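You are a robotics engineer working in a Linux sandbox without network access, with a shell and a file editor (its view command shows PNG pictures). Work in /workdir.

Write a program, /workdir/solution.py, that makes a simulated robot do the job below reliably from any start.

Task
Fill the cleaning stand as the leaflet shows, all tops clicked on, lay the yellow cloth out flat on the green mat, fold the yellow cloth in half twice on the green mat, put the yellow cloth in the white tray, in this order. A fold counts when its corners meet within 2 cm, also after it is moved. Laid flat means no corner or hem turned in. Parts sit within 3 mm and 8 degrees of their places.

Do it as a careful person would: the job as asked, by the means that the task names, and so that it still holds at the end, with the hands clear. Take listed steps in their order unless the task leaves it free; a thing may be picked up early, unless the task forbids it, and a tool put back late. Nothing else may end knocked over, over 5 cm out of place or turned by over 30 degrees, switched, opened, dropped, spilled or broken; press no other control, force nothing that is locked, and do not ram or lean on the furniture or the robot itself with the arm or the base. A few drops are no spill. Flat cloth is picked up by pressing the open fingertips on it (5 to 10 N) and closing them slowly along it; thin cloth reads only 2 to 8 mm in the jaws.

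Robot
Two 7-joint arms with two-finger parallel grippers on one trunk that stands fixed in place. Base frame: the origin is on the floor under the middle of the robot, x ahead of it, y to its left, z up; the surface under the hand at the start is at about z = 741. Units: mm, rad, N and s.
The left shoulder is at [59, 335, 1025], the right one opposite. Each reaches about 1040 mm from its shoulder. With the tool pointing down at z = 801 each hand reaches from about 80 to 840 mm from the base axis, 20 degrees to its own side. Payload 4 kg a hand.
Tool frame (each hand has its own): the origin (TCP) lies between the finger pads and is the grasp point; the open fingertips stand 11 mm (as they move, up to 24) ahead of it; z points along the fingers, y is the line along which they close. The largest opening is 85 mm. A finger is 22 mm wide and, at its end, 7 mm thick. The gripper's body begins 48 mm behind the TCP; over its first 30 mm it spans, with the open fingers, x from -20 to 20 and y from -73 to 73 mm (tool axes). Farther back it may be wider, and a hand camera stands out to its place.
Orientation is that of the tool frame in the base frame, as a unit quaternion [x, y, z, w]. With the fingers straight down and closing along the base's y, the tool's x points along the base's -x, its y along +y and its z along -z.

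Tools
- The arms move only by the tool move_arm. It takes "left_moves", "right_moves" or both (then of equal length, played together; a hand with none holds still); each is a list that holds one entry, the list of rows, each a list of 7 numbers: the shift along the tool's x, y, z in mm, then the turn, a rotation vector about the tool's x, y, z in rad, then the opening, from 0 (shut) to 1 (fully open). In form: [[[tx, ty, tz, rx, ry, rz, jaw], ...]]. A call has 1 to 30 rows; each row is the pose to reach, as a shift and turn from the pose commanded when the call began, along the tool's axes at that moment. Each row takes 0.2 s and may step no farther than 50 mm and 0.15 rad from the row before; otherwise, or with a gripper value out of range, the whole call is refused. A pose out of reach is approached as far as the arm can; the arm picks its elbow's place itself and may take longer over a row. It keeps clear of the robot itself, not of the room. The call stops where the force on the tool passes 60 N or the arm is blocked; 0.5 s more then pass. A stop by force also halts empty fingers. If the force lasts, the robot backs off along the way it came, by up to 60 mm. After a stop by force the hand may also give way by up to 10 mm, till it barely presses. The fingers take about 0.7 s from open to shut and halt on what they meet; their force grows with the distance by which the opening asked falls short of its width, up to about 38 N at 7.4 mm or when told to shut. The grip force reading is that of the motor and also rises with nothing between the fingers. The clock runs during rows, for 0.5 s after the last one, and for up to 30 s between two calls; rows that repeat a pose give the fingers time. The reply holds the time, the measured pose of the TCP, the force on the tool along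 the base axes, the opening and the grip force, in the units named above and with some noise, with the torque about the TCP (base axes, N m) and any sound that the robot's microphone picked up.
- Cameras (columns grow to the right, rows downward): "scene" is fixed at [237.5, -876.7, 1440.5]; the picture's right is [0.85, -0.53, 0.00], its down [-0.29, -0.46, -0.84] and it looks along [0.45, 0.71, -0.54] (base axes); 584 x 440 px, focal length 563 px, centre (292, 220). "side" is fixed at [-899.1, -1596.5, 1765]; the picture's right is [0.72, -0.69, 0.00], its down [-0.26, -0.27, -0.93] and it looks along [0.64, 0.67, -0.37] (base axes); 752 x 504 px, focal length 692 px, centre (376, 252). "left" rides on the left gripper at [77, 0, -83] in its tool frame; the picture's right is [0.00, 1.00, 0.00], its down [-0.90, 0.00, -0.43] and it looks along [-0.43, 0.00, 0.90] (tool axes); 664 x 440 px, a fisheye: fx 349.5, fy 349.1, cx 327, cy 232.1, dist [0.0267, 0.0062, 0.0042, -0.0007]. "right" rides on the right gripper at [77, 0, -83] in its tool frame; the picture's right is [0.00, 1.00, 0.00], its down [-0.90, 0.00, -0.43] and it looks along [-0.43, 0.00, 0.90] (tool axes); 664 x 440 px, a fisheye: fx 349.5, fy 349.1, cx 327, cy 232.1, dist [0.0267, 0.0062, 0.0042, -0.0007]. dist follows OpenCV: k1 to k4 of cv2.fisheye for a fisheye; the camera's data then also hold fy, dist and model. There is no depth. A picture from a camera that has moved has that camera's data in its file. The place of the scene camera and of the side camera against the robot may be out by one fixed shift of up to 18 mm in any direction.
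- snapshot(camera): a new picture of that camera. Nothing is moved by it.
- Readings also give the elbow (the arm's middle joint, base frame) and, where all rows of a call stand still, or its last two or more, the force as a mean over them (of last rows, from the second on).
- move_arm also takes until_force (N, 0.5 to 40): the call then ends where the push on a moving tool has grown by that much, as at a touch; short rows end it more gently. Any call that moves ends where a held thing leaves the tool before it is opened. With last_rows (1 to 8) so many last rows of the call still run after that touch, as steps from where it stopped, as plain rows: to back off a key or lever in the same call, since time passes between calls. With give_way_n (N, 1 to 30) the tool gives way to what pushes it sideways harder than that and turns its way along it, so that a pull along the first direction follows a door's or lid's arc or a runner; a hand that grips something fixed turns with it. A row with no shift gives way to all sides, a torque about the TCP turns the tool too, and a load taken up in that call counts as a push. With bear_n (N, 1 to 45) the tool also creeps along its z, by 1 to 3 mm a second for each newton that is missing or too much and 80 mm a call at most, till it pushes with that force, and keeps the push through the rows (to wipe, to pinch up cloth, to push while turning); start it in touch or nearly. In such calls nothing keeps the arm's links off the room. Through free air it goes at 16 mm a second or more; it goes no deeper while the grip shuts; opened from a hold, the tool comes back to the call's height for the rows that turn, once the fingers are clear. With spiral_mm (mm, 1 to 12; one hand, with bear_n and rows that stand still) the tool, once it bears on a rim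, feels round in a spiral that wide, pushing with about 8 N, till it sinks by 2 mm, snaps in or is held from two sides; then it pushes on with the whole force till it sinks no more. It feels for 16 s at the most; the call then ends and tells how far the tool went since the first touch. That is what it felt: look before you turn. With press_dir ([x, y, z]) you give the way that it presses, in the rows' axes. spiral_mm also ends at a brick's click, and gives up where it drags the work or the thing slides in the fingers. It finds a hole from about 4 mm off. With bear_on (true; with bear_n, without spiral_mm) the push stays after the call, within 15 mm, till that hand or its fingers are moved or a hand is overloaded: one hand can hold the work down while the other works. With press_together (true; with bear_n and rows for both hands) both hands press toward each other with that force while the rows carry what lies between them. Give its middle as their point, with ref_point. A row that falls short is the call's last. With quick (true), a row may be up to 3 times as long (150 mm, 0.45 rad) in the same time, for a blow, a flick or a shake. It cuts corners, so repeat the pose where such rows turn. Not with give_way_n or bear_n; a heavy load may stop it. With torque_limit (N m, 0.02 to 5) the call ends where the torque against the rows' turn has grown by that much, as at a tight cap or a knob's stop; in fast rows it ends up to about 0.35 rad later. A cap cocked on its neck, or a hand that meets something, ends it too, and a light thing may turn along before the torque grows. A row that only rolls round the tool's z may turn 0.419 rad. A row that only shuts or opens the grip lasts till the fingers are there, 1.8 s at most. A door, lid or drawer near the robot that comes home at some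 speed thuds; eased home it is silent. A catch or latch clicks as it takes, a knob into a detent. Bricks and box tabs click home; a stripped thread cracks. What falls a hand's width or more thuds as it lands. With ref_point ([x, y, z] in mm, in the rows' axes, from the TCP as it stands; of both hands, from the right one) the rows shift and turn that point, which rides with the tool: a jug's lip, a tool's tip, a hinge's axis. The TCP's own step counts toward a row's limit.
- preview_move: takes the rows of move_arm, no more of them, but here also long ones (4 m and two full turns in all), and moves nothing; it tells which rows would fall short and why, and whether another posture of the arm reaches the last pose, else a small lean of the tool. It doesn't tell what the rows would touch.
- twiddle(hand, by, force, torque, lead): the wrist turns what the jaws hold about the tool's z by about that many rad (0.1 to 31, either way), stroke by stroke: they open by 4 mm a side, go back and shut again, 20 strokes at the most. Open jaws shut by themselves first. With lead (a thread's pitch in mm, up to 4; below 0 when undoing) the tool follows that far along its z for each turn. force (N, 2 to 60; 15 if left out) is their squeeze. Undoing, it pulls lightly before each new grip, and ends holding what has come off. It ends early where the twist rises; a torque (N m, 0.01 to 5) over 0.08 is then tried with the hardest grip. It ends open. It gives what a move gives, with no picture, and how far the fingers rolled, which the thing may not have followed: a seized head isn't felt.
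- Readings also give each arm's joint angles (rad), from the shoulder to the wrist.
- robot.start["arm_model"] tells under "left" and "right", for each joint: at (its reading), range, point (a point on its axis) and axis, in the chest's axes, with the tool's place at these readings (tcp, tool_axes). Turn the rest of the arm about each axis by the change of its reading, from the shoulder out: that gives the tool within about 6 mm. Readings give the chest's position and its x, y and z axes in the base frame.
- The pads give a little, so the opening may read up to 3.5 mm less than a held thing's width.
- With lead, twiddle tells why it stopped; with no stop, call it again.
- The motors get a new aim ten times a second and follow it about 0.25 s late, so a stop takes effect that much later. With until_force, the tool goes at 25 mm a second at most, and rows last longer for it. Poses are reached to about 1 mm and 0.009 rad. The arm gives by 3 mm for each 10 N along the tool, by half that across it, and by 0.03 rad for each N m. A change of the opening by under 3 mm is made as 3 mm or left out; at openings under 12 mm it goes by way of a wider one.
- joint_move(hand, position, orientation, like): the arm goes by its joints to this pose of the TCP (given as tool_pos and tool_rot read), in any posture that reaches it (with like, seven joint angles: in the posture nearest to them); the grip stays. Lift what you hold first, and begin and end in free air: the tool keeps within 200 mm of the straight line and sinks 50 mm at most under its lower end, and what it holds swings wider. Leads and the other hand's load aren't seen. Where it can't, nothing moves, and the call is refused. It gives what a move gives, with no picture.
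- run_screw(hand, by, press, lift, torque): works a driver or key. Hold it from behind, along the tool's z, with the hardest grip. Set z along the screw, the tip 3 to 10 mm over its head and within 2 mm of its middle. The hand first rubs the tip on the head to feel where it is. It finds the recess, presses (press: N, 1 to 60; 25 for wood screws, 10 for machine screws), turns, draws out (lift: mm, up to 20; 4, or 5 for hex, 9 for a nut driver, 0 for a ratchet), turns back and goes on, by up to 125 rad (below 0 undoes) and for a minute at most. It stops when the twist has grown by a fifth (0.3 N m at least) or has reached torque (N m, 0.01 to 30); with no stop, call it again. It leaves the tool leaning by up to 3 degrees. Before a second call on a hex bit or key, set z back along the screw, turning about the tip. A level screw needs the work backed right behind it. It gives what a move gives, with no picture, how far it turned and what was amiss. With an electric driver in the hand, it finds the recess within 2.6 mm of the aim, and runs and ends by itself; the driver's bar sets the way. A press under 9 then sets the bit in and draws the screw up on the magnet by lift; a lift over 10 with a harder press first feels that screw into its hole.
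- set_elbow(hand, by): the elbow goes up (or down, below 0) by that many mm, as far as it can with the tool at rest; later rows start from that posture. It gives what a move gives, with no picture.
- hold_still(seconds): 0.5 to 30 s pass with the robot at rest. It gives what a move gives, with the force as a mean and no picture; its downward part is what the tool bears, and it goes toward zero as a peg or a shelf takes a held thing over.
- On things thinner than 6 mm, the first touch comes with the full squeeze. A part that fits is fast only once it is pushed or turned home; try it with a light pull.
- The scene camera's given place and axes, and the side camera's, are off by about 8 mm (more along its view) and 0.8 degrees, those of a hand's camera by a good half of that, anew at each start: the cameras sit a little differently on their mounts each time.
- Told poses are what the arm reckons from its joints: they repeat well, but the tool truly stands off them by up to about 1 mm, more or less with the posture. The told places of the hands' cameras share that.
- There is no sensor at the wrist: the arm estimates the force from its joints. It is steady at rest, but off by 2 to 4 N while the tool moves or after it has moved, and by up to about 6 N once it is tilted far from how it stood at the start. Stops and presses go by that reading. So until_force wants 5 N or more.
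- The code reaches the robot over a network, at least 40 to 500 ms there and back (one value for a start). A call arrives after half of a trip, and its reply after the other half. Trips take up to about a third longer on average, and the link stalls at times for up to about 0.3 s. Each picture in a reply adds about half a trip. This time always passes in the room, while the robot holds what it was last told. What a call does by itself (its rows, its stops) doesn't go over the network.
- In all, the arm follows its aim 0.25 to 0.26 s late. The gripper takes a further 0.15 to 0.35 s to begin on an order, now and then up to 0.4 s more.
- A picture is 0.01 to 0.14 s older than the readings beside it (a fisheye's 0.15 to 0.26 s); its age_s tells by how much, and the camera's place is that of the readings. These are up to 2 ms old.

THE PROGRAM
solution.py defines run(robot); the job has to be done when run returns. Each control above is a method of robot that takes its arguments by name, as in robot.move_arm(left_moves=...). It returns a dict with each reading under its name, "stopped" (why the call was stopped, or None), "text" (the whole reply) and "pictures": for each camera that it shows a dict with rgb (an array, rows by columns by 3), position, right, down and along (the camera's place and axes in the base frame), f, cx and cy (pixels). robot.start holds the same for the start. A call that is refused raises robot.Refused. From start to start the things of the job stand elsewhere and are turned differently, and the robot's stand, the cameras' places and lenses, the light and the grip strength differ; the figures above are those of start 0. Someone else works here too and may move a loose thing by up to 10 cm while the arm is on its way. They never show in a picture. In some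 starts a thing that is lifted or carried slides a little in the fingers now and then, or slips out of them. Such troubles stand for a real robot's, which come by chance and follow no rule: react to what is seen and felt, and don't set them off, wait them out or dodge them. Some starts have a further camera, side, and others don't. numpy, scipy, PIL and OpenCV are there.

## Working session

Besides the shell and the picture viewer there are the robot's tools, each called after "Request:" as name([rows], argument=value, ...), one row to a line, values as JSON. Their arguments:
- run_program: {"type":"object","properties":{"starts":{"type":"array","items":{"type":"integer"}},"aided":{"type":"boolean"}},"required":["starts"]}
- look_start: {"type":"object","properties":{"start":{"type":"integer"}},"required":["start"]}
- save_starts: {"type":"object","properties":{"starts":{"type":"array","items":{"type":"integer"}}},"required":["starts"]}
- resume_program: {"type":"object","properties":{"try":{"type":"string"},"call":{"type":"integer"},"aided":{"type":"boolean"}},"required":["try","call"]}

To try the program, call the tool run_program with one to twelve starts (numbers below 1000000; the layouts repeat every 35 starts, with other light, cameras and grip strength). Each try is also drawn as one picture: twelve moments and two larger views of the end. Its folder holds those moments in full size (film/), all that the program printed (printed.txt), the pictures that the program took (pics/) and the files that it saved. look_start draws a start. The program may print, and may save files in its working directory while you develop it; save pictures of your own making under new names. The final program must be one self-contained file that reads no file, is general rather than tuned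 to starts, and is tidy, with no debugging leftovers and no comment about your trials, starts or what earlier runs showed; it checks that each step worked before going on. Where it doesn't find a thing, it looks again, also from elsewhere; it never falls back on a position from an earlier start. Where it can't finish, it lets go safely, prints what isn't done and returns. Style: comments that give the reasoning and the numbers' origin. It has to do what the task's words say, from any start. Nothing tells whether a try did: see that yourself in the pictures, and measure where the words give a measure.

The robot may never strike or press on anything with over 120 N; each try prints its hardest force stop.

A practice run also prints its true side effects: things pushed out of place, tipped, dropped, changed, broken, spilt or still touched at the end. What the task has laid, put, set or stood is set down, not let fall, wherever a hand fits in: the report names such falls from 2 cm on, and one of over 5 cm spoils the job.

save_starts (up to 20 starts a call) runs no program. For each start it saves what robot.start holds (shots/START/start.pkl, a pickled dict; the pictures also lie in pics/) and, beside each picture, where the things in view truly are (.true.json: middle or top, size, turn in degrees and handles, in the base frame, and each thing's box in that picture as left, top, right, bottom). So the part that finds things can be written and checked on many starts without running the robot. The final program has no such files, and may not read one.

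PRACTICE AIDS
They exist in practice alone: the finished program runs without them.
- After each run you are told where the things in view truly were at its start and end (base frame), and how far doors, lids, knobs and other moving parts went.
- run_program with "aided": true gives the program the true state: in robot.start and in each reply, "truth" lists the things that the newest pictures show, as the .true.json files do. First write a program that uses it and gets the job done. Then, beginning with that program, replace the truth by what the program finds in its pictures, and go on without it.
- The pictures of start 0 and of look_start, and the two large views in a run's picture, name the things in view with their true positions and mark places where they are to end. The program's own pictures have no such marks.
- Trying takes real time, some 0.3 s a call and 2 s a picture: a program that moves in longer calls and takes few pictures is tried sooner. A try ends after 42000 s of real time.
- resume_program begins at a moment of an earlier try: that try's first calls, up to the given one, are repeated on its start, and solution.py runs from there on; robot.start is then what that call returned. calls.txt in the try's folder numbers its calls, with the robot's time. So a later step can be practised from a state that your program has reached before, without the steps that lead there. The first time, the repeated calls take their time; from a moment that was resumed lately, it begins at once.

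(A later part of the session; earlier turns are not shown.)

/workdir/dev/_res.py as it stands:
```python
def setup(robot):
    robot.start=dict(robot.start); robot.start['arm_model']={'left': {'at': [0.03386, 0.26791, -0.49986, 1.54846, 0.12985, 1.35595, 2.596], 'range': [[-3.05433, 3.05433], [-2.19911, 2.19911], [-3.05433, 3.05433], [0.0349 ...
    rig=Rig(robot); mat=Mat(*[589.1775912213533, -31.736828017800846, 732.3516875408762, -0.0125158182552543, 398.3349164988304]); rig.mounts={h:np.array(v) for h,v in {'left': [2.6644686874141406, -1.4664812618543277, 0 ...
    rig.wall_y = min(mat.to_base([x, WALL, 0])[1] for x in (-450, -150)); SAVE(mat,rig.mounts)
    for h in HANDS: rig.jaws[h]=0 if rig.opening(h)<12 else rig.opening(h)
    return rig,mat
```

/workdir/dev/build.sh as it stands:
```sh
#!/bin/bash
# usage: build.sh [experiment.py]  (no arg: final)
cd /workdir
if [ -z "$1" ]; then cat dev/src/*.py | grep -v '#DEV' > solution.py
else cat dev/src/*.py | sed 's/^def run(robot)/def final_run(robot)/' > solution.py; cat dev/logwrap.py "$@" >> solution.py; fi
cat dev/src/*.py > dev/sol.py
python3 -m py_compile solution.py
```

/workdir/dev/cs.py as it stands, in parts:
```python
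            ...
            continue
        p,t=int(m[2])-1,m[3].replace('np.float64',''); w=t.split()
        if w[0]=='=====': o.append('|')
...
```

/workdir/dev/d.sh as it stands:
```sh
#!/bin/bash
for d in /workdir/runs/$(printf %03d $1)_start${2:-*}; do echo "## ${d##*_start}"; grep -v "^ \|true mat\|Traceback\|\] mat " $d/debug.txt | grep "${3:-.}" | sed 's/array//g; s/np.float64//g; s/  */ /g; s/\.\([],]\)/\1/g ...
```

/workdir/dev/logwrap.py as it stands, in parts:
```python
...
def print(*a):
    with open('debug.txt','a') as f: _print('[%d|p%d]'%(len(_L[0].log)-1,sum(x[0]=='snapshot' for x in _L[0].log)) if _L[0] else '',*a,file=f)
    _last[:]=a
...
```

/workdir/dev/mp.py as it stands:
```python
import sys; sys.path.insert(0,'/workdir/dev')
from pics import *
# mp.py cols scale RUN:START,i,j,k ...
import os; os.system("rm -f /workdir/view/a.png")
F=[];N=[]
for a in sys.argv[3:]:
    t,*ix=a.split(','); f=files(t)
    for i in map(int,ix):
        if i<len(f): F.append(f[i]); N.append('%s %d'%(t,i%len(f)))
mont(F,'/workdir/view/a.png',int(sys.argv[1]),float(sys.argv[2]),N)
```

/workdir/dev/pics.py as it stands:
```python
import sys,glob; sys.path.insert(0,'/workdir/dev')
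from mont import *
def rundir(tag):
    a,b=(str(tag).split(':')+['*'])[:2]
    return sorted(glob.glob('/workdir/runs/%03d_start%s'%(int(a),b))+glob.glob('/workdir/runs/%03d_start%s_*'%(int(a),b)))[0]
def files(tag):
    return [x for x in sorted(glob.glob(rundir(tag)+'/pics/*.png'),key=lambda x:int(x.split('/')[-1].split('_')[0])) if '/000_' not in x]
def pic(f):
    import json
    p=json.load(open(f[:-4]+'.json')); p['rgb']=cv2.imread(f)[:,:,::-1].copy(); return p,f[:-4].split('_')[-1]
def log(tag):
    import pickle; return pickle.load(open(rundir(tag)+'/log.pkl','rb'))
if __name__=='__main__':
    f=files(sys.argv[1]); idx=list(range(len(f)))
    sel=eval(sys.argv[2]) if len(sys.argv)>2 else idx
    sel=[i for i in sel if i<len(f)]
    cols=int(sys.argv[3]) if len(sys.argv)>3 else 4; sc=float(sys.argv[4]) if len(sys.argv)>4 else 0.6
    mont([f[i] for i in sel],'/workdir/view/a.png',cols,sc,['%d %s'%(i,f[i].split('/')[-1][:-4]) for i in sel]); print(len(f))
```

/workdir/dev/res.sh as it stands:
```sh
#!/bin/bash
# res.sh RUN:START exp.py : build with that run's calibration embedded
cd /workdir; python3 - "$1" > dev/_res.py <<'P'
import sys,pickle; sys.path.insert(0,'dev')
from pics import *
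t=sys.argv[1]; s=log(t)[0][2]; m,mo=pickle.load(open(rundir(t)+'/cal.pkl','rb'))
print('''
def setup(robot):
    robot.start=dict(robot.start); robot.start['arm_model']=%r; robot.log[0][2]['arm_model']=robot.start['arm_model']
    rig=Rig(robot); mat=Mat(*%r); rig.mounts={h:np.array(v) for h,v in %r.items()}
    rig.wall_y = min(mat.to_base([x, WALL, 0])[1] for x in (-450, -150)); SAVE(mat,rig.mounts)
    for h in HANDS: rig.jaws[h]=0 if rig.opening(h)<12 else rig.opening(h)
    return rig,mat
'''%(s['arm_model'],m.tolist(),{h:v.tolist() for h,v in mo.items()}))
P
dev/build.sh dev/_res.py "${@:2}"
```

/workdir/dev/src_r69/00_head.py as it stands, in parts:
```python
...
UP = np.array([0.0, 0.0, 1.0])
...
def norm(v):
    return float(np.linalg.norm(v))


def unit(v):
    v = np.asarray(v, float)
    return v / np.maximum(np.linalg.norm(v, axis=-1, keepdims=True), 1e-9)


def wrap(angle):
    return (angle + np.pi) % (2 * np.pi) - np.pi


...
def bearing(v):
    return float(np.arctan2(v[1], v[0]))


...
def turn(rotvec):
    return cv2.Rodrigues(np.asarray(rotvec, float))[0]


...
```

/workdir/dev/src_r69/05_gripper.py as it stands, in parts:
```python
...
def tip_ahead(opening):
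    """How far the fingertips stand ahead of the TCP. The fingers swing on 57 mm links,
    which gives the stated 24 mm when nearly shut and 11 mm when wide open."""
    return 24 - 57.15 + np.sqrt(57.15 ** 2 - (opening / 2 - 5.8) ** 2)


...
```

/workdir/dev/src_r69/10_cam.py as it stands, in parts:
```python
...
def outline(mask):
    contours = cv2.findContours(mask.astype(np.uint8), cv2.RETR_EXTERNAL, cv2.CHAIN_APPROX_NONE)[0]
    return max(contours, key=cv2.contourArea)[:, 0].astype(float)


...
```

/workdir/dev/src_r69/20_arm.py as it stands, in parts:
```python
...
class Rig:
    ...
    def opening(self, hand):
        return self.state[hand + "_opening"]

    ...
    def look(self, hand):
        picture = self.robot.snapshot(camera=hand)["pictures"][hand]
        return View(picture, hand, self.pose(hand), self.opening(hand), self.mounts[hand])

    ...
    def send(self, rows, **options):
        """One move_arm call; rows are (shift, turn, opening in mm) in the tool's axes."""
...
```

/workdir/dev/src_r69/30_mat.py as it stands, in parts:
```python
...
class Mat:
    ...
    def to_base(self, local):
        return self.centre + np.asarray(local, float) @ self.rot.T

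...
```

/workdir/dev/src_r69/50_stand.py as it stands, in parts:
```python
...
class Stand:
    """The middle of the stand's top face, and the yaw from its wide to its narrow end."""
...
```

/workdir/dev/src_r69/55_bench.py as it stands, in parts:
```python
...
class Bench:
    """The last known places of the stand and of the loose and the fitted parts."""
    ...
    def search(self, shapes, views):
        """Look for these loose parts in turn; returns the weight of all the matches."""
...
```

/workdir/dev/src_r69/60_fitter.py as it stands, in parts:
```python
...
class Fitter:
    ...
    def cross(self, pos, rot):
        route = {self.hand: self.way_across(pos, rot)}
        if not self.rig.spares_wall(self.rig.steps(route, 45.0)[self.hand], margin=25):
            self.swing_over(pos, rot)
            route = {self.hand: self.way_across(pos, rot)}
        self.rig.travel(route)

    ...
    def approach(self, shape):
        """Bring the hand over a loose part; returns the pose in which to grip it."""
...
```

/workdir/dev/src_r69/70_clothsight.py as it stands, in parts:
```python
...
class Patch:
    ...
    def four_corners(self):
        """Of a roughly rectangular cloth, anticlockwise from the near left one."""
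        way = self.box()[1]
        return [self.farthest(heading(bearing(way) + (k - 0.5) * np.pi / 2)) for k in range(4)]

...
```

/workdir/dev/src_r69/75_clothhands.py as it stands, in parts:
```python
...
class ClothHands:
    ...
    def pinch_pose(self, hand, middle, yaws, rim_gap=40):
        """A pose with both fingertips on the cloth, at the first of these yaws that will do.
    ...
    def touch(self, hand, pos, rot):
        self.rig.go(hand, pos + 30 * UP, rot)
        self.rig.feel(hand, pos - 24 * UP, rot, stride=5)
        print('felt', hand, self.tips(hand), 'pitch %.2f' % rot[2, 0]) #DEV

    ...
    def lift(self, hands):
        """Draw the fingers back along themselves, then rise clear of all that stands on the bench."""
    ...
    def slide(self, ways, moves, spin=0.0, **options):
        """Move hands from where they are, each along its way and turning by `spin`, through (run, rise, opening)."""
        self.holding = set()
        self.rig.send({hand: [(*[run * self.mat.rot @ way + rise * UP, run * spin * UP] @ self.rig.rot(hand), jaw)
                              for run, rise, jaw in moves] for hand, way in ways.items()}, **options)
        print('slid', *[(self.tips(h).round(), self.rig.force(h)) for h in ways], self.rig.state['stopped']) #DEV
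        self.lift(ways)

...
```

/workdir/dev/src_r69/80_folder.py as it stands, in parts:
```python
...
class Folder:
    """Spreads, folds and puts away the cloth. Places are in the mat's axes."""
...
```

```bash
cd /workdir && cat > dev/e23.py <<'E'
def main(robot):
    rig,mat=setup(robot); B=Bench(mat); B.stand=Stand(mat.to_base([70,330,28]),mat.yaw-np.pi/2); F=Folder(rig,B); F.place=np.array([-20,-10,0.])
    H=F.hands; H.tray=(np.array([250,-350,0.]),0)
    for force,inside,runs in RUBS:
        print('=====',force,inside,runs)
        P=F.look(); K=max(P.four_corners(),key=lambda c:c.flaw)
        if K.flaw<0.7: return
        way=unit(P.middle-K.tip); near=P.outline[P.outline@way<(P.outline@way).min()+6]; spot=near.mean(0)+inside*way
        hand='left' if spot[1]>0 else 'right'
        pose=H.pinch_pose(hand,spot,[0],15); H.approach(P,{hand:pose},0,0); rig.look(hand); H.touch(hand,*pose)
        H.slide({hand:way},[(r,0,0) for r in runs],bear_n=force); rig.look(hand)
    print('=====')
    F.look()
E
cat > dev/_p.py <<'E'
RUBS=[(12,6,[0]*6+list(np.linspace(0,24,8))+list(np.linspace(24,0,8))),(28,6,[0]*8+list(np.linspace(0,24,8))+list(np.linspace(24,0,8)))]
E
dev/res.sh 69:56 dev/_p.py dev/e23.py
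```

```text
(no output)
```

Request:
resume_program(try="069_start56", call=493, aided=true)

```text
start 56: the program ran to its end; ended at 1167 s after 33 calls; force stops 0; side effects: none; picture: runs/070_start56/film.png
truly, at the start (base frame, mm): screen spray bottle middle [461.0, 386.0, 775.0], turned 101.0 degrees; dust blower bulb middle [523.0, 490.0, 771.0], turned 164.0 degrees; glue remover bottle middle [591.0, 421.0, 765.0], turned 45.0 degrees; swab tube middle [518.0, 307.0, 768.0], turned 104.0 degrees; lens brush middle [576.0, 303.0, 765.0], turned -112.0 degrees; spray cap middle [649.0, 426.0, 744.0], turned -5.0 degrees; blower nozzle middle [498.0, 236.0, 739.0], turned 173.0 degrees; dropper cap middle [665.0, 497.0, 739.0], turned 150.0 degrees; swab cap middle [645.0, 314.0, 740.0], turned -93.0 degrees; yellow cloth middle [652.0, -413.0, 750.0], its own corners [[720.0, -364.0, 731.0], [729.0, -444.0, 731.0], [590.0, -456.0, 731.0], [637.0, -325.0, 750.0]], 23% lying open; green mat top [687.0, 9.0, 733.0], turned -86.0 degrees; tray top [897.0, -335.0, 735.0], turned -100.0 degrees; cleaning stand middle [734.0, 343.0, 746.0], turned -86.0 degrees
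truly, at the end (base frame, mm): screen spray bottle middle [728.0, 418.0, 783.0], turned 99.0 degrees; dust blower bulb middle [732.0, 365.0, 779.0], turned 161.0 degrees; glue remover bottle middle [736.0, 316.0, 773.0], turned 41.0 degrees; swab tube middle [738.0, 282.0, 776.0], turned 68.0 degrees; lens brush middle [740.0, 253.0, 773.0], turned -112.0 degrees; spray cap middle [728.0, 418.0, 818.0], turned -41.0 degrees; blower nozzle middle [732.0, 365.0, 833.0], turned -100.0 degrees; dropper cap middle [736.0, 316.0, 801.0], turned 22.0 degrees; swab cap middle [738.0, 282.0, 808.0], turned -95.0 degrees; yellow cloth middle [656.0, 10.0, 734.0], its own corners [[813.0, -129.0, 736.0], [515.0, -143.0, 733.0], [501.0, 148.0, 733.0], [782.0, 152.0, 733.0]], 100% lying open; green mat top [687.0, 9.0, 733.0], turned -86.0 degrees; tray top [897.0, -335.0, 735.0], turned -100.0 degrees
truly, parts that move: teal mailer left front ear turns from 90 (shut) to 0 (open) degrees: -0 at the start, -0 to -0 on the way, -0 at the end; teal mailer left inner wall turns from 90 (shut) to 0 (open) degrees: 0 at the start, 0 to 0 on the way, 0 at the end; teal mailer left wall top turns from 90 (shut) to 0 (open) degrees: 0 at the start, 0 to 0 on the way, 0 at the end; teal mailer left back ear turns from 90 (shut) to 0 (open) degrees: 0 at the start, 0 to 0 on the way, 0 at the end; teal mailer left outer wall turns from 90 (shut) to 0 (open) degrees: 0 at the start, 0 to 0 on the way, 0 at the end
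real 87 s; CLOTH  [[117, -146, 4], [-182, -140, 1], [-176, 151, 1], [105, 136, 1]] 1.0 t 1166.3
```

```bash
cd /workdir; dev/d.sh 70 '*' . 200; cd dev; python3 mp.py 4 0.6 70:56,0,1,2,3,4,5,6,7
```

```text
## 56
[0|p0] ===== 12 6 [0, 0, 0, 0, 0, 0, (0.0), (3.4285714285714284), (6.857142857142857), (10.285714285714285), (13.714285714285714), (17.142857142857142), (20.57142857142857), (24.0), (24.0), (20.571428
[5|p1] patch True 1.00 box [299. 302] [293. 298. 300. 283] [0.3 0.2 0.3 1.4]
[5|p1] CLOTH [[116, -146, 4], [-182, -140, 1], [-177, 152, 1], [103, 135, 1]] 1.0 t 1099.5
[11|p2] felt left [101.38 140.39 2.71] pitch 0.10
[12|p2] slid (([103, 133, 2]), ([-2.9, -5.9, 12.1])) None
[14|p3] ===== 28 6 [0, 0, 0, 0, 0, 0, 0, 0, (0.0), (3.4285714285714284), (6.857142857142857), (10.285714285714285), (13.714285714285714), (17.142857142857142), (20.57142857142857), (24.0), (24.0), (20
[19|p4] patch True 1.00 box [299. 300] [294. 298. 296. 285] [0.3 0.3 0.2 1.7]
[19|p4] CLOTH [[117, -146, 4], [-182, -140, 1], [-177, 152, 1], [106, 134, 1]] 1.0 t 1133.2
[25|p5] felt left [104.16 136.33 2.51] pitch 0.10
[26|p5] slid (([105, 128, 2]), ([-10.7, -4. , 28.6])) None
[28|p6] =====
[33|p7] patch True 1.00 box [299. 301] [295. 298. 297. 285] [0.3 0.3 0.3 1.6]
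[33|p7] CLOTH [[117, -146, 4], [-182, -140, 1], [-176, 151, 1], [105, 136, 1]] 1.0 t 1166.3
```

View /workdir/view/a.png

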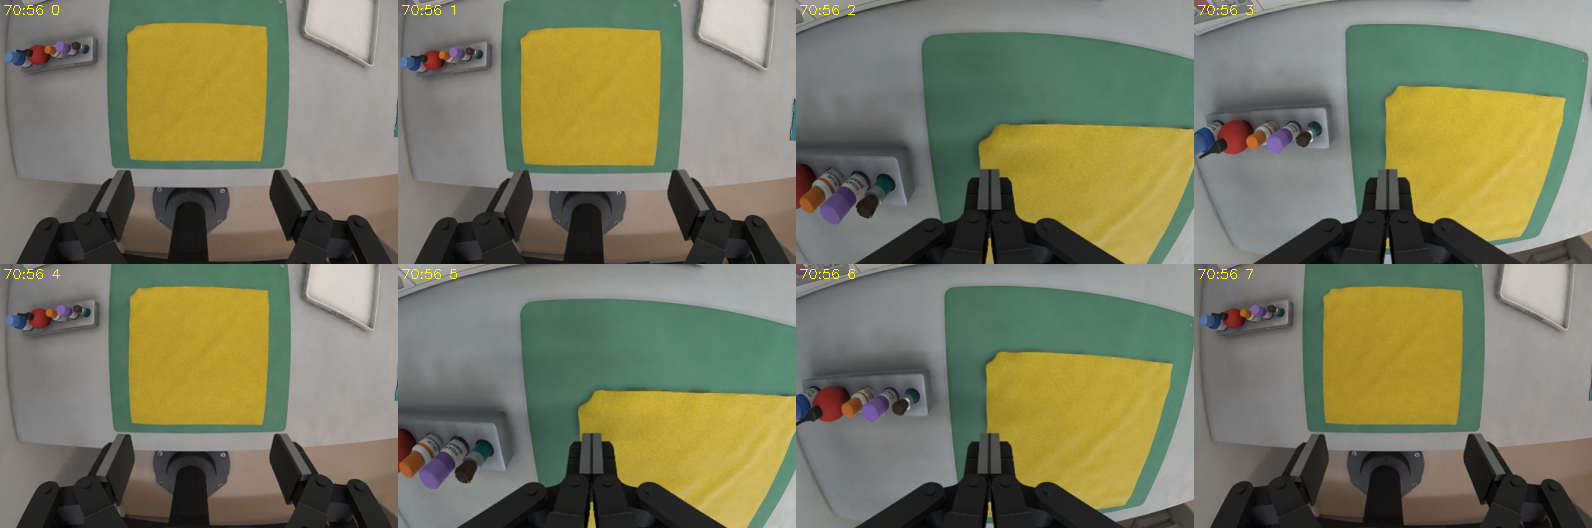

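```bash
cd /workdir && cat > dev/e24.py <<'E'
def main(robot):
    rig,mat=setup(robot); B=Bench(mat); B.stand=Stand(mat.to_base([70,330,28]),mat.yaw-np.pi/2); F=Folder(rig,B); F.place=np.array([-20,-10,0.])
    H=F.hands; H.tray=(np.array([250,-350,0.]),0)
    for force,inside,o0,o1,roll in RUBS:
        print('=====',force,inside,o0,o1,roll)
        P=F.look(); K=max(P.four_corners(),key=lambda c:c.flaw)
        if K.flaw<0.7: return
        way=unit(P.middle-K.tip); near=P.outline[P.outline@way<(P.outline@way).min()+6]; spot=near.mean(0)+(inside+o0/2+3)*way
        hand='left' if spot[1]>0 else 'right'
        yaws=sorted(wrap(bearing(way)+np.array([.5,-.5])*np.pi),key=abs)
        pos,rot=H.pinch_pose(hand,spot,yaws,15); pose=pos,turn(np.cross(mat.rot@way,UP)*-roll)@rot
        H.approach(P,{hand:pose},0,o0); H.touch(hand,*pose); rig.look(hand)
        O=[o0]*6+list(np.linspace(o0,o1,12))+[o1]*3
        rig.send({hand:[((-(o-o0)/2*mat.rot@way+(tip_ahead(o)-tip_ahead(o0))*UP)@rig.rot(hand),np.zeros(3),o) for o in O]},bear_n=force)
        print('opened',rig.opening(hand),rig.force(hand),rig.state['stopped']); rig.look(hand)
        H.lift([hand]); rig.look(hand)
    print('=====')
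    F.look()
E
cat > dev/_p.py <<'E'
RUBS=[(12,22,15,65,0.02),(24,22,15,65,0.02)]
E
dev/res.sh 69:56 dev/_p.py dev/e24.py; cat dev/src/05*
```

```text
# ---------------------------------------------------------------- the gripper's shape

HAND_CAMERA = np.array([77.0, 0.0, -83.0])


def tip_ahead(opening):
    """How far the fingertips stand ahead of the TCP. The fingers swing on 57 mm links,
    which gives the stated 24 mm when nearly shut and 11 mm when wide open."""
    return 24 - 57.15 + np.sqrt(57.15 ** 2 - (opening / 2 - 5.8) ** 2)


def finger_boxes(opening):
    """Boxes (lowest and highest corner, tool axes) round both pads, knuckles and links."""
    half, tip = opening / 2, tip_ahead(opening)
    one = np.array([[[-11, half, tip - 40], [11, half + 12, tip]],
                    [[-14, half, tip - 62], [14, half + 31, tip - 37]],
                    [[-20, 10, -100], [20, 62 + 0.3 * half, tip - 55]]])
    return np.vstack([one, np.sort(one * [1, -1, 1], axis=1)])


# The rest of the hand, measured with the other hand's camera: its body and wrist, the box
# on its back, the camera, and the module above the camera.
HAND_BOXES = np.array([[[-40, -40, -200], [40, 40, -95]], [[-48, -48, -330], [48, 48, -200]],
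                       [[-55, -22, -120], [-30, 22, -84]], [[20, -17, -114], [98, 17, -82]],
                       [[30, -48, -168], [80, 48, -140]], [[-20, -35, -100], [20, 35, -48]]], float)


def box_corners(boxes):
    return np.array([list(itertools.product(*box.T)) for box in boxes])


def gap_to_boxes(points, boxes):
    """The least distance from any of the points to any of the boxes; below 0 inside."""
    beyond = np.maximum(boxes[:, 0] - points[:, None], points[:, None] - boxes[:, 1])
    gaps = np.linalg.norm(np.maximum(beyond, 0), axis=2) + np.minimum(beyond.max(axis=2), 0)
    return float(gaps.min(initial=np.inf))
```

Request:
resume_program(try="069_start56", call=493, aided=true)

```text
start 56: the program ran to its end; ended at 1165 s after 36 calls; force stops 0; side effects: none; picture: runs/071_start56/film.png
truly, at the start (base frame, mm): screen spray bottle middle [461.0, 386.0, 775.0], turned 101.0 degrees; dust blower bulb middle [523.0, 490.0, 771.0], turned 164.0 degrees; glue remover bottle middle [591.0, 421.0, 765.0], turned 45.0 degrees; swab tube middle [518.0, 307.0, 768.0], turned 104.0 degrees; lens brush middle [576.0, 303.0, 765.0], turned -112.0 degrees; spray cap middle [649.0, 426.0, 744.0], turned -5.0 degrees; blower nozzle middle [498.0, 236.0, 739.0], turned 173.0 degrees; dropper cap middle [665.0, 497.0, 739.0], turned 150.0 degrees; swab cap middle [645.0, 314.0, 740.0], turned -93.0 degrees; yellow cloth middle [652.0, -413.0, 750.0], its own corners [[720.0, -364.0, 731.0], [729.0, -444.0, 731.0], [590.0, -456.0, 731.0], [637.0, -325.0, 750.0]], 23% lying open; green mat top [687.0, 9.0, 733.0], turned -86.0 degrees; tray top [897.0, -335.0, 735.0], turned -100.0 degrees; cleaning stand middle [734.0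, 343.0, 746.0], turned -86.0 degrees
truly, at the end (base frame, mm): screen spray bottle middle [728.0, 418.0, 783.0], turned 99.0 degrees; dust blower bulb middle [732.0, 365.0, 779.0], turned 161.0 degrees; glue remover bottle middle [736.0, 316.0, 773.0], turned 41.0 degrees; swab tube middle [738.0, 282.0, 776.0], turned 68.0 degrees; lens brush middle [740.0, 253.0, 773.0], turned -112.0 degrees; spray cap middle [728.0, 418.0, 818.0], turned -41.0 degrees; blower nozzle middle [732.0, 365.0, 833.0], turned -100.0 degrees; dropper cap middle [736.0, 316.0, 801.0], turned 22.0 degrees; swab cap middle [738.0, 282.0, 808.0], turned -95.0 degrees; yellow cloth middle [674.0, 31.0, 734.0], its own corners [[829.0, -108.0, 736.0], [533.0, -121.0, 733.0], [522.0, 170.0, 733.0], [797.0, 168.0, 733.0]], 100% lying open; green mat top [687.0, 9.0, 733.0], turned -86.0 degrees; tray top [897.0, -335.0, 735.0], turned -100.0 degrees
real 79 s; CLOTH  [[134, -126, 4], [-162, -119, 1], [-153, 172, 1], [121, 151, 1]] 1.0 t 1165.0
```

```bash
cd /workdir; dev/d.sh 71 '*' . 200; cd dev; python3 mp.py 4 0.6 71:56,2,3,4,5,6,7,8,9
```

```text
## 56
[0|p0] ===== 12 22 15 65 0.02
[5|p1] patch True 1.00 box [299. 301] [294. 298. 300. 282] [0.4 0.3 0.5 1.4]
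[5|p1] CLOTH [[116, -146, 4], [-182, -140, 1], [-177, 152, 1], [103, 135, 1]] 1.0 t 1099.5
[10|p1] felt left [ 84.88 119.99 2.67] pitch 0.10
[12|p2] opened 67.7 [-2.5 -3.4 12.7] None
[15|p4] ===== 24 22 15 65 0.02
[20|p5] patch True 1.00 box [297. 301] [296. 297. 296. 280] [0.3 0.3 0.4 1.4]
[20|p5] CLOTH [[117, -144, 4], [-180, -137, 1], [-170, 157, 1], [107, 137, 1]] 1.0 t 1131.4
[25|p5] felt left [ 87.84 121.23 2.68] pitch 0.10
[27|p6] opened 70.0 [ 2.2 -1.4 11.5] None
[31|p8] =====
[36|p9] patch True 0.99 box [297. 301] [294. 296. 292. 278] [0.3 0.3 0.2 1.6]
[36|p9] CLOTH [[134, -126, 4], [-162, -119, 1], [-153, 172, 1], [121, 151, 1]] 1.0 t 1165.0
```

View /workdir/view/a.png

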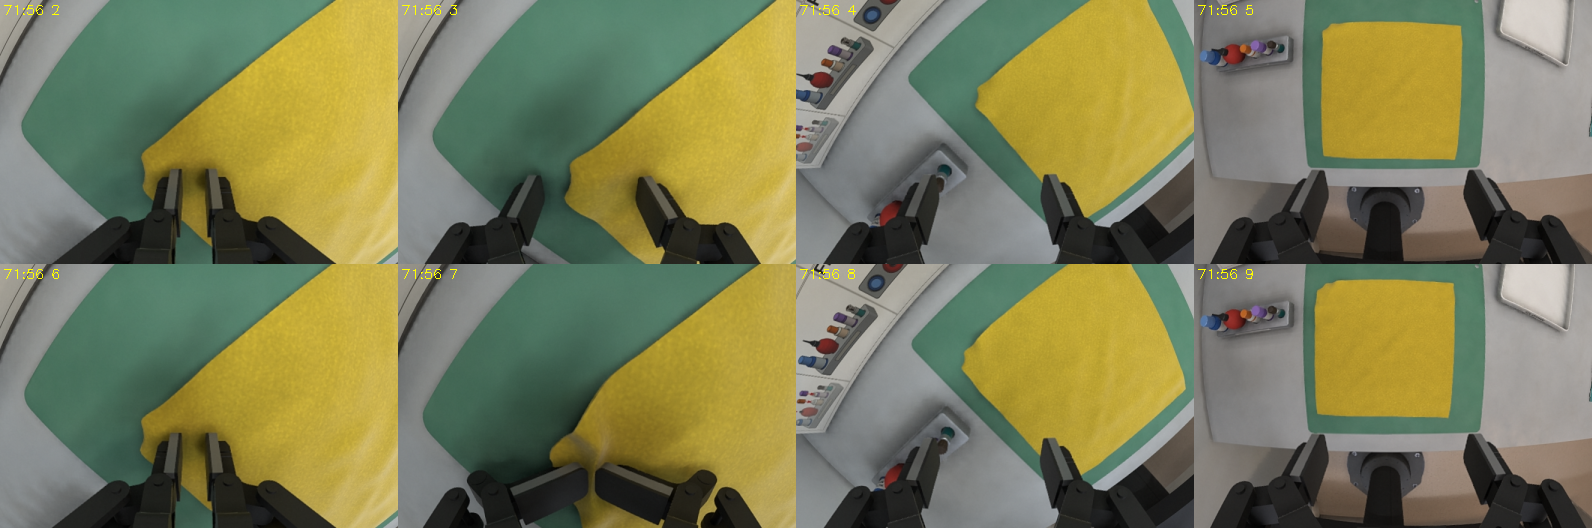

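```bash
cd /workdir && f(){ sed -n "/$2/,/$3/p" runs/$1/debug.txt | grep -E 'CLOTH|shut|pinched|lowest|gentle|felt|next' | sed 's/np.float64//g; s/  */ /g; s/, /,/g' | cut -c1-140; }; f 069_start56 'STAND DONE' 'p102\] CLOTH'; echo; f 069_start57 'p101\] CLOTH' 'p134\] CLOTH'
```

```text
[336|p74] CLOTH [[8,-374,-1],[11,-455,-1],[-128,-457,-1],[-73,-330,18]] 0.23 t 679.9
[341|p74] shut right [ -75.83 -360.42 12.59] 2.9
[360|p82] lowest left [51. 51. 27.] 304.0 [-103.5 -148.15 338. ]
[360|p82] CLOTH hanging [[-150,-139,351],[-142,-81,361],[-111,-155,311],[-200,-125,476]] 0.11 t 743.1
[362|p82] shut left [-103.5 -166.28 323.58] 2.0
[381|p89] lowest right [48. 24.] 138.0 [-206.03 34.73 184. ]
[381|p89] CLOTH hanging [[-218,39,157],[-149,92,305],[-135,121,485],[-178,83,248]] 0.12 t 801.8
[383|p89] shut right [-205.25 53.57 169.58] 2.0
[400|p95] lowest left [12.] 140.0 [-210.01 -112.05 178. ]
[400|p95] CLOTH hanging [[-167,-153,488],[-160,-54,245],[-209,-111,143],[-148,-141,286]] 0.12 t 852.7
[402|p95] shut left [-209.39 -130.34 164.14] 2.0
[408|p97] CLOTH hang [[-292,-239,202],[-287,-19,18],[-291,200,209],[-287,-17,82]] 0.07 t 877.8
[414|p98] CLOTH [[32,-208,6],[-163,-16,1],[10,199,40],[-92,-12,1]] 0.49 t 892.1
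[414|p98] next [-161.34 -15.24 0. ] 0.3165404225584349 248.68485010282274 0.9968834578265523
[419|p98] felt right [-128.32 -23.68 -0.74] pitch 0.00
[420|p98] gentle 3.2 4.8
[421|p98] pinched ('right',3.2,(2.0))
[426|p100] CLOTH hang [[91,-92,75],[71,-107,298],[67,185,323],[28,133,138]] 0.11 t 925.5
[432|p101] CLOTH [[-36,-116,6],[-278,-110,6],[-246,125,-116],[-126,145,1]] 0.7 t 941.5
[437|p101] felt left [-115.2 130.82 2.16] pitch 0.10
[444|p101] felt right [-55.88 -95.43 1.82] pitch 0.20
[451|p102] CLOTH [[115,-133,5],[-180,-116,2],[-165,172,1],[96,144,1]] 0.98 t 988.2

[460|p101] CLOTH [[-160,30,1],[-100,-152,1],[-71,-144,1],[-82,-131,1]] 0.25 t 999.7
[465|p101] shut right [-51.06 -47.27 11.51] 3.6
[480|p107] lowest left [39.] 274.0 [ -56.21 -179.18 310. ]
[480|p107] CLOTH hanging [[-63,-178,276],[-22,-57,303],[-140,-87,381],[-77,-75,361]] 0.18 t 1062.1
[482|p107] shut left [ -55.83 -196.83 296.24] 2.0
[499|p113] lowest right [12.] 120.0 [-99.09 55.87 168. ]
[499|p113] CLOTH hanging [[-99,141,475],[-107,55,292],[-101,55,139],[-140,160,259]] 0.12 t 1128.3
[501|p113] shut right [-99.41 73.75 153.65] 2.0
[520|p120] lowest left [48. 12.] 150.0 [-153.01 -106.1 180. ]
[520|p120] CLOTH hanging [[-150,-100,150],[-73,-81,249],[-76,-131,492],[-75,-122,296]] 0.11 t 1168.5
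[522|p120] shut left [-153.44 -124.17 165.96] 2.0
[528|p122] CLOTH hang [[-291,196,213],[-301,-23,20],[-292,-243,205],[-293,-23,71]] 0.11 t 1194.5
[534|p123] CLOTH [[10,195,46],[-159,-23,11],[47,-220,-1],[-102,-24,1]] 0.54 t 1209.2
[534|p123] next [-158.93 -23.05 0. ] 0.5685885773668262 252.78138563499394 0.9999089202400415
[539|p123] felt right [-126.22 -32.57 -0.74] pitch 0.00
[540|p123] gentle 3.2 16.0
[541|p123] pinched ('right',3.2,(2.5))
[546|p125] CLOTH hang [[67,180,328],[60,-105,301],[82,-114,77],[81,168,118]] 0.13 t 1243.2
[552|p126] CLOTH [[-239,125,-102],[-287,-107,14],[-38,-132,4],[-107,138,1]] 0.75 t 1259.8
[557|p126] felt left [-104.08 138.22 3.46] pitch 0.00
[564|p126] felt right [ -57.85 -110.62 2.24] pitch 0.00
[571|p127] CLOTH [[-149,178,3],[-176,-113,7],[114,-146,2],[94,132,1]] 0.98 t 1308.8
[580|p129] felt left [-160.06 -81.06 0.1 ] pitch 0.00
[582|p129] felt right [ 105.1 -110.54 -0.89] pitch 0.00
[583|p129] pinched ('left',2.4,(3.0)) ('right',3.2,(4.2))
[588|p132] CLOTH hang [[69,135,75],[69,145,294],[70,-144,298],[60,-144,94]] 0.1 t 1353.9
[594|p133] CLOTH [[-44,142,3],[-252,118,-90],[-277,-141,7],[-63,-135,1]] 0.76 t 1369.6
[599|p133] felt left [-62.43 121.78 2.78] pitch 0.00
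[606|p133] felt right [ -75.21 -124.6 2.32] pitch 0.00
[613|p134] CLOTH [[114,145,3],[-182,139,7],[-180,-150,4],[104,-137,1]] 1.0 t 1420.3
```

```bash
cd /workdir/dev && cat > t_lock.py <<'E'
import re,ast,glob,sys,numpy as np
# per true corner: every finger contact within 45 mm
f=lambda a:str(np.round(a).astype(int).tolist()).replace(' ','')
for run in sys.argv[1:]:
  run,_,only=run.partition(':')
  for d in sorted(glob.glob('/workdir/runs/%03d_start%s'%(int(run),only or '*'))):
    D=open(d+'/debug.txt').read().split('\n'); C=None; ev=[[] for _ in range(4)]; pend=[]
    for k,l in enumerate(D):
        m=re.match(r'\[(\d+)\|p(\d+)\] (.*)',l)
        if not m: continue
        p,t=int(m[2])-1,m[3]
        if t.startswith('CLOTH'): C=np.array(ast.literal_eval(re.search(r'\[\[.*\]\]',t).group()),float)
        if C is None: continue
        if t.startswith('patch True') and float(t.split()[2])>0.985:
            C=np.array(ast.literal_eval(re.search(r'\[\[.*\]\]',D[k+1]).group()),float)
            for i in range(4):
                s=[np.linalg.norm((C[i]-C[(i+j)%4])[:2]) for j in (1,2,3)]; o=[np.linalg.norm((C[(i+2)%4]-C[(i+j)%4])[:2]) for j in (1,3)]
                if 420-s[1]>11 and s[0]+s[2]<sum(o): ev[i].append('<<#%d short %d>>'%(p,420-s[1]))
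                else: ev[i].append('ok')
        if mm:=re.match(r'(felt|shut) (\w+) \[(.*?)\] (\S+)',t):
            pos=np.array([float(x) for x in mm[3].split()]); dd=np.linalg.norm(C-pos,axis=1)
            if mm[1]=='felt':
                nx=[x for x in D[k:] if re.search(r'\] (pinched|slid|edge pinched)',x)]
                kind='tug' if not nx or 'slid' in nx[0] else 'P'+(re.search(r"'%s', ([\d.]+)"%mm[2],nx[0]) or [0,'e'])[1]
            else: kind=('pluck' if pos[2]<30 else 'air')+mm[4]
            for i in np.flatnonzero(dd<42): ev[i].append('%s@%d'%(kind,dd[i])+(f((C[i]-pos)[:2]) if kind=='tug' and (C[i]-pos)[0]<10 else ''))
    print(d.split('/')[-1])
    for i in range(4):
        if '-a' in sys.argv or any('short' in e or '[' in e for e in ev[i]): print('  ',i,' '.join(ev[i]))
E
python3 t_lock.py 54 62 69
```

```text
054_start1
   3 pluck2.3@34 tug@27 P2.3@35 ok tug@18[5,16] <<#130 short 21>> tug@18[9,14] <<#137 short 14>> tug@17[9,13] <<#144 short 16>> tug@17
054_start14
   2 tug@12[-11,-5] P2.9@1 tug@25 ok pluck0.0@27 P3.6@31 tug@11[-4,11] <<#166 short 31>> tug@23 ok P2.4@32
054_start16
   2 tug@12[1,13] tug@27 ok air1.9@35 air1.9@25 tug@26
   3 pluck8.4@36 air1.9@31 tug@29 P10.3@35 ok P2.4@28 tug@14[-14,1] tug@28
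054_start20
054_start21
   3 pluck2.4@32 air3.2@40 P3.2@38 tug@7[-7,-1] tug@27 ok air2.8@38 P4.0@4
054_start22
   0 P2.0@36 P3.6@34 ok pluck0.0@29 P2.4@31 tug@15[6,15] tug@26 ok
   2 tug@11[-10,5] tug@27 ok pluck0.0@30 P2.4@29 P2.4@38 P7.6@34 ok
054_start23
   1 air2.0@26 tug@25[10,22] ok tug@27 P2.4@34 ok P2.4@35 ok
   2 P2.4@36 P7.1@34 ok tug@10[-1,10] tug@28 ok P2.4@33 tug@29 ok
054_start25
054_start29
   2 tug@9[-8,-4] tug@29 ok P2.3@35 ok pluck1.6@32 tug@10[-10,-4] tug@28 ok
054_start6
   3 pluck0.8@36 P2.3@21 tug@4[-4,2] tug@23 ok tug@24 ok tug@24 ok tug@25 ok
054_start7
   0 tug@24[10,-23] tug@28 ok pluck0.0@30 P2.4@29 P2.0@36 P2.4@36 ok tug@27 ok tug@29
   2 P2.7@36 P8.8@34 ok pluck0.0@25 P2.4@24 tug@10[-10,0] tug@27 ok P2.7@35 ok P2.7@36
   3 pluck2.4@32 tug@27 P2.7@35 ok pluck0.0@30 P2.4@27 air2.4@25 air2.0@19 air2.0@29 tug@12[2,12] <<#165 short 23>> tug@13 <<#172 short 21>> P2.4@28
054_start8
   3 pluck0.0@35 P1.7@33 tug@29 P2.4@35 ok air1.9@31 P2.4@30 tug@22[-9,18]
062_start26
   2 tug@39[-38,-11] tug@24 ok
062_start30
   2 tug@8[-7,-5] tug@28 ok
062_start31
   2 P4.8@31 air2.0@24 air2.4@15 air2.0@38 tug@21[-20,-7]
   3 P2.7@28 tug@3[0,3] P2.4@19 P3.2@10 P2.7@29 air2.0@26 tug@24
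062_start37
   2 tug@13[-10,-9] P3.6@3 tug@27 ok
062_start38
062_start39
   3 tug@24 <<#155 short 11>> P2.9@33 ok
062_start40
   2 tug@5[-4,4] tug@25 ok
062_start44
   2 tug@13[-11,-6] tug@28 ok air2.1@34 air2.1@25 air1.5@27
062_start45
   3 P2.4@34 tug@9[1,9] tug@13 <<#115 short 23>> tug@19 ok
062_start46
062_start47
   2 tug@9[-9,-2] tug@27 ok
062_start48
   0 tug@13[-13,3] tug@29 ok air2.1@31 ok tug@26 ok
   3 pluck3.2@30 tug@27 P2.3@38 ok tug@37[-26,27] <<#143 short 53>> tug@29 ok
069_start49
   2 tug@12[-12,4] tug@27 ok
069_start50
   0 tug@36[2,-37] tug@28 ok
069_start51
   2 tug@5[-3,4] tug@31 ok tug@9[-7,-6] tug@30 ok
   3 pluck3.0@37 air1.9@20 tug@31 P6.3@37 ok tug@21[-15,-15] air1.5@30 tug@31 P1.9@37 ok
069_start52
   2 tug@11[-9,-7] tug@28 ok
069_start53
069_start54
   2 tug@18[-5,18] ok
069_start55
   0 tug@11[-10,4] tug@27 ok
   1 air2.1@19 tug@24[8,22] ok
069_start56
   0 air2.0@23 tug@28 tug@28 ok tug@30 ok tug@26[8,21] ok
   3 pluck2.9@31 P3.2@38 tug@17[-11,14] tug@13[8,11] <<#108 short 23>> tug@12[6,11] <<#115 short 24>> tug@16 pluck1.6@21 tug@17 tug@25[9,-13] <<#136 short 19>>
069_start57
   0 tug@18[-7,-16] air2.0@28 air2.0@29 tug@27 ok tug@26 ok tug@27 ok P6.4@36 ok
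   1 air2.0@26 P2.4@36 P3.2@36 P2.4@36 ok P2.8@35 ok air2.0@26 tug@37[-26,27] <<#164 short 11>> tug@26 ok
   3 pluck0.0@34 P4.0@31 tug@30 P3.6@35 P3.2@25 tug@3[-3,0] tug@16 <<#133 short 22>> tug@19 <<#140 short 14>> tug@23 pluck0.0@34 P2.4@32 tug@28 P2.4@34 ok P3.2@36 ok
069_start58
069_start59
   2 tug@8[-7,-5] tug@28 ok air2.4@32 air1.9@34 air1.7@20 air1.9@28
069_start60
```

```bash
cd /workdir && cat > dev/e24.py <<'E'
def main(robot):
    rig,mat=setup(robot); B=Bench(mat); B.stand=Stand(mat.to_base([70,330,28]),mat.yaw-np.pi/2); F=Folder(rig,B); F.place=np.array([-20,-10,0.])
    H=F.hands; H.tray=(np.array([250,-350,0.]),0)
    for force,inside,o0,o1,o2 in RUBS:
        print('=====',force,inside,o0,o1,o2)
        P=F.look(); K=max(P.four_corners(),key=lambda c:c.flaw)
        if K.flaw<0.7: return
        way=unit(P.middle-K.tip); near=P.outline[P.outline@way<(P.outline@way).min()+6]; spot=near.mean(0)+inside*way
        hand='left' if spot[1]>0 else 'right'
        yaws=sorted(wrap(bearing(way)+np.array([0,1])*np.pi),key=abs)
        pose=H.pinch_pose(hand,spot,yaws,15)
        H.approach(P,{hand:pose},0,o0); H.touch(hand,*pose); rig.look(hand)
        O=[o0]*4+list(np.linspace(o0,o1,8))+[o1]*2+list(np.linspace(o1,o2,8))
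        rig.send({hand:[(((tip_ahead(o)-tip_ahead(o0))*UP)@rig.rot(hand),np.zeros(3),o) for o in O]},bear_n=force)
        print('opened',rig.opening(hand),rig.force(hand),rig.state['stopped']); rig.look(hand)
        H.lift([hand]); rig.look(hand)
    print('=====')
    F.look()
E
cat > dev/_p.py <<'E'
RUBS=[(10,5,16,42,16),(10,5,12,60,60),(8,8,36,0,36)]
E
dev/res.sh 69:56 dev/_p.py dev/e24.py
```

```text
(no output)
```

Request:
resume_program(try="069_start56", call=493, aided=true)

```text
start 56: the program ran to its end; ended at 1217 s after 52 calls; force stops 0; side effects: none; picture: runs/072_start56/film.png
truly, at the start (base frame, mm): screen spray bottle middle [461.0, 386.0, 775.0], turned 101.0 degrees; dust blower bulb middle [523.0, 490.0, 771.0], turned 164.0 degrees; glue remover bottle middle [591.0, 421.0, 765.0], turned 45.0 degrees; swab tube middle [518.0, 307.0, 768.0], turned 104.0 degrees; lens brush middle [576.0, 303.0, 765.0], turned -112.0 degrees; spray cap middle [649.0, 426.0, 744.0], turned -5.0 degrees; blower nozzle middle [498.0, 236.0, 739.0], turned 173.0 degrees; dropper cap middle [665.0, 497.0, 739.0], turned 150.0 degrees; swab cap middle [645.0, 314.0, 740.0], turned -93.0 degrees; yellow cloth middle [652.0, -413.0, 750.0], its own corners [[720.0, -364.0, 731.0], [729.0, -444.0, 731.0], [590.0, -456.0, 731.0], [637.0, -325.0, 750.0]], 23% lying open; green mat top [687.0, 9.0, 733.0], turned -86.0 degrees; tray top [897.0, -335.0, 735.0], turned -100.0 degrees; cleaning stand middle [734.0, 343.0, 746.0], turned -86.0 degrees
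truly, at the end (base frame, mm): screen spray bottle middle [728.0, 418.0, 783.0], turned 99.0 degrees; dust blower bulb middle [732.0, 365.0, 779.0], turned 161.0 degrees; glue remover bottle middle [736.0, 316.0, 773.0], turned 41.0 degrees; swab tube middle [738.0, 282.0, 776.0], turned 68.0 degrees; lens brush middle [740.0, 253.0, 773.0], turned -112.0 degrees; spray cap middle [728.0, 418.0, 818.0], turned -41.0 degrees; blower nozzle middle [732.0, 365.0, 833.0], turned -100.0 degrees; dropper cap middle [736.0, 316.0, 801.0], turned 22.0 degrees; swab cap middle [738.0, 282.0, 808.0], turned -95.0 degrees; yellow cloth middle [664.0, 19.0, 735.0], its own corners [[819.0, -115.0, 737.0], [522.0, -132.0, 733.0], [519.0, 163.0, 733.0], [782.0, 154.0, 733.0]], 96% lying open; green mat top [687.0, 9.0, 733.0], turned -86.0 degrees; tray top [897.0, -335.0, 735.0], turned -100.0 degrees
real 131 s; CLOTH  [[123, -133, 5], [-174, -129, 1], [-157, 165, 1], [105, 138, 1]] 0.96 t 1216.9
```

```bash
cd /workdir; dev/d.sh 72 '*' . 200; cd dev; python3 mp.py 4 0.6 72:56,2,3,4,5,6,7,8,9,10,11,12,13
```

```text
## 56
[0|p0] ===== 10 5 16 42 16
[5|p1] patch True 1.00 box [299. 301] [294. 298. 299. 282] [0.4 0.3 0.5 1.4]
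[5|p1] CLOTH [[116, -146, 4], [-182, -140, 1], [-177, 152, 1], [103, 135, 1]] 1.0 t 1099.5
[10|p1] felt left [102.47 139.57 3.18] pitch -0.30
[12|p2] opened 16.0 [-1.8 -1.7 10. ] None
[16|p4] ===== 10 5 12 60 60
[21|p5] patch True 1.00 box [298. 301] [296. 297. 297. 280] [0.3 0.3 0.4 0.9]
[21|p5] CLOTH [[117, -146, 4], [-181, -139, 1], [-172, 154, 1], [101, 137, 1]] 1.0 t 1134.7
[26|p5] felt left [100.42 143.78 3.02] pitch -0.20
[28|p6] opened 62.5 [ 0.8 -0.8 9.5] None
[32|p8] ===== 8 8 36 0 36
[37|p9] patch True 1.00 box [298. 300] [296. 297. 293. 281] [0.3 0.3 0.3 1.3]
[37|p9] CLOTH [[117, -145, 4], [-181, -139, 1], [-172, 154, 1], [105, 133, 1]] 1.0 t 1176.0
[42|p9] felt left [102.97 135.24 1.95] pitch -0.30
[44|p10] opened 36.7 [ 1.2 -1.3 8.1] None
[47|p12] =====
[52|p13] patch True 0.96 box [298. 299] [297. 298. 282. 271] [0.3 0.3 0.3 1.5]
[52|p13] CLOTH [[123, -133, 5], [-174, -129, 1], [-157, 165, 1], [105, 138, 1]] 0.96 t 1216.9
```

View /workdir/view/a.png

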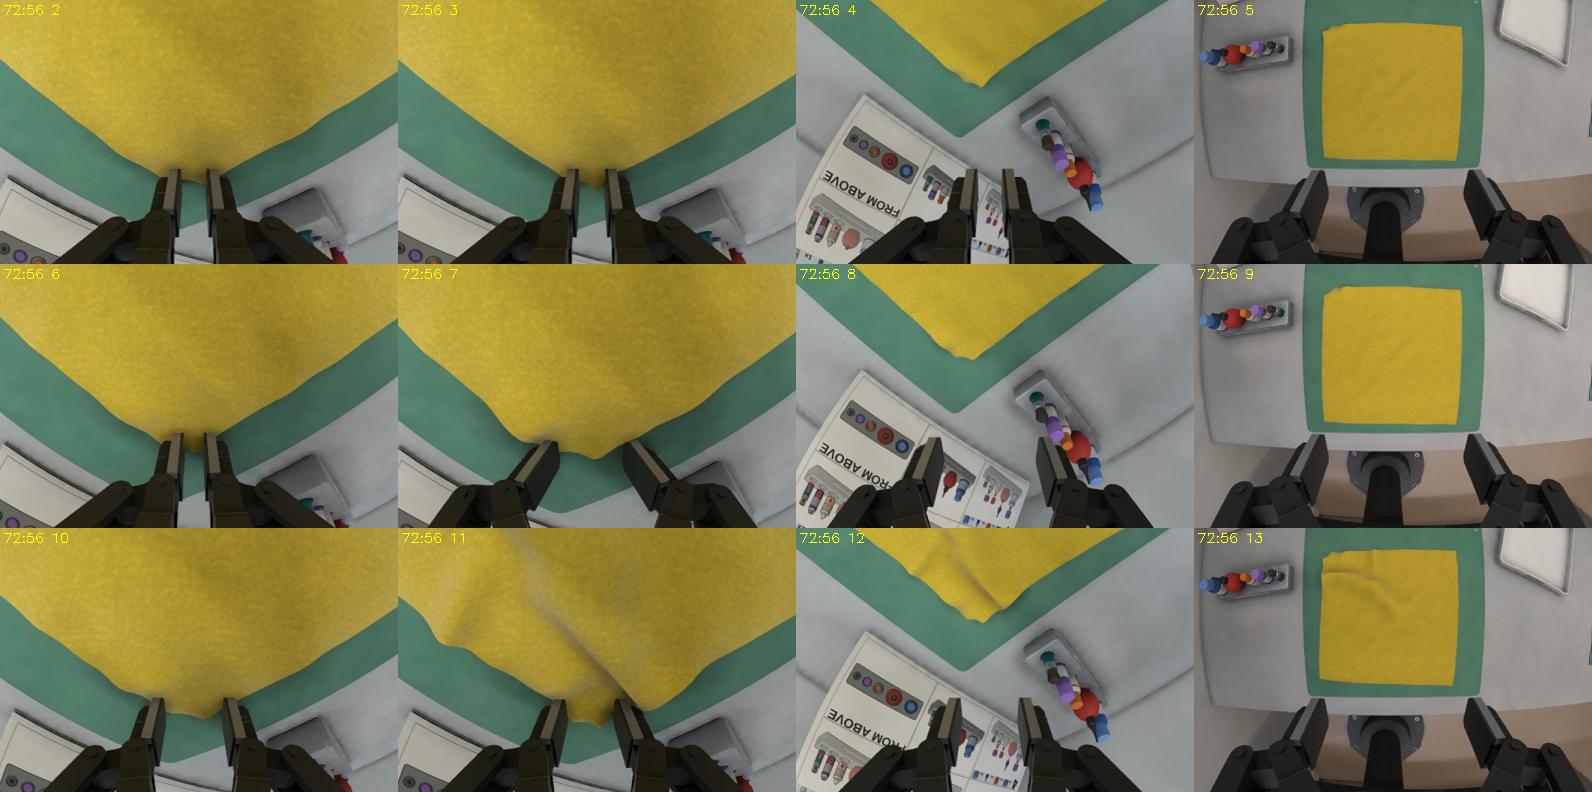

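```bash
cd /workdir/dev && python3 mp.py 4 0.72 69:56,97,98,99,100 69:57,122,123,124,125 62:45,104,105,106,107
```

```text
(no output)
```

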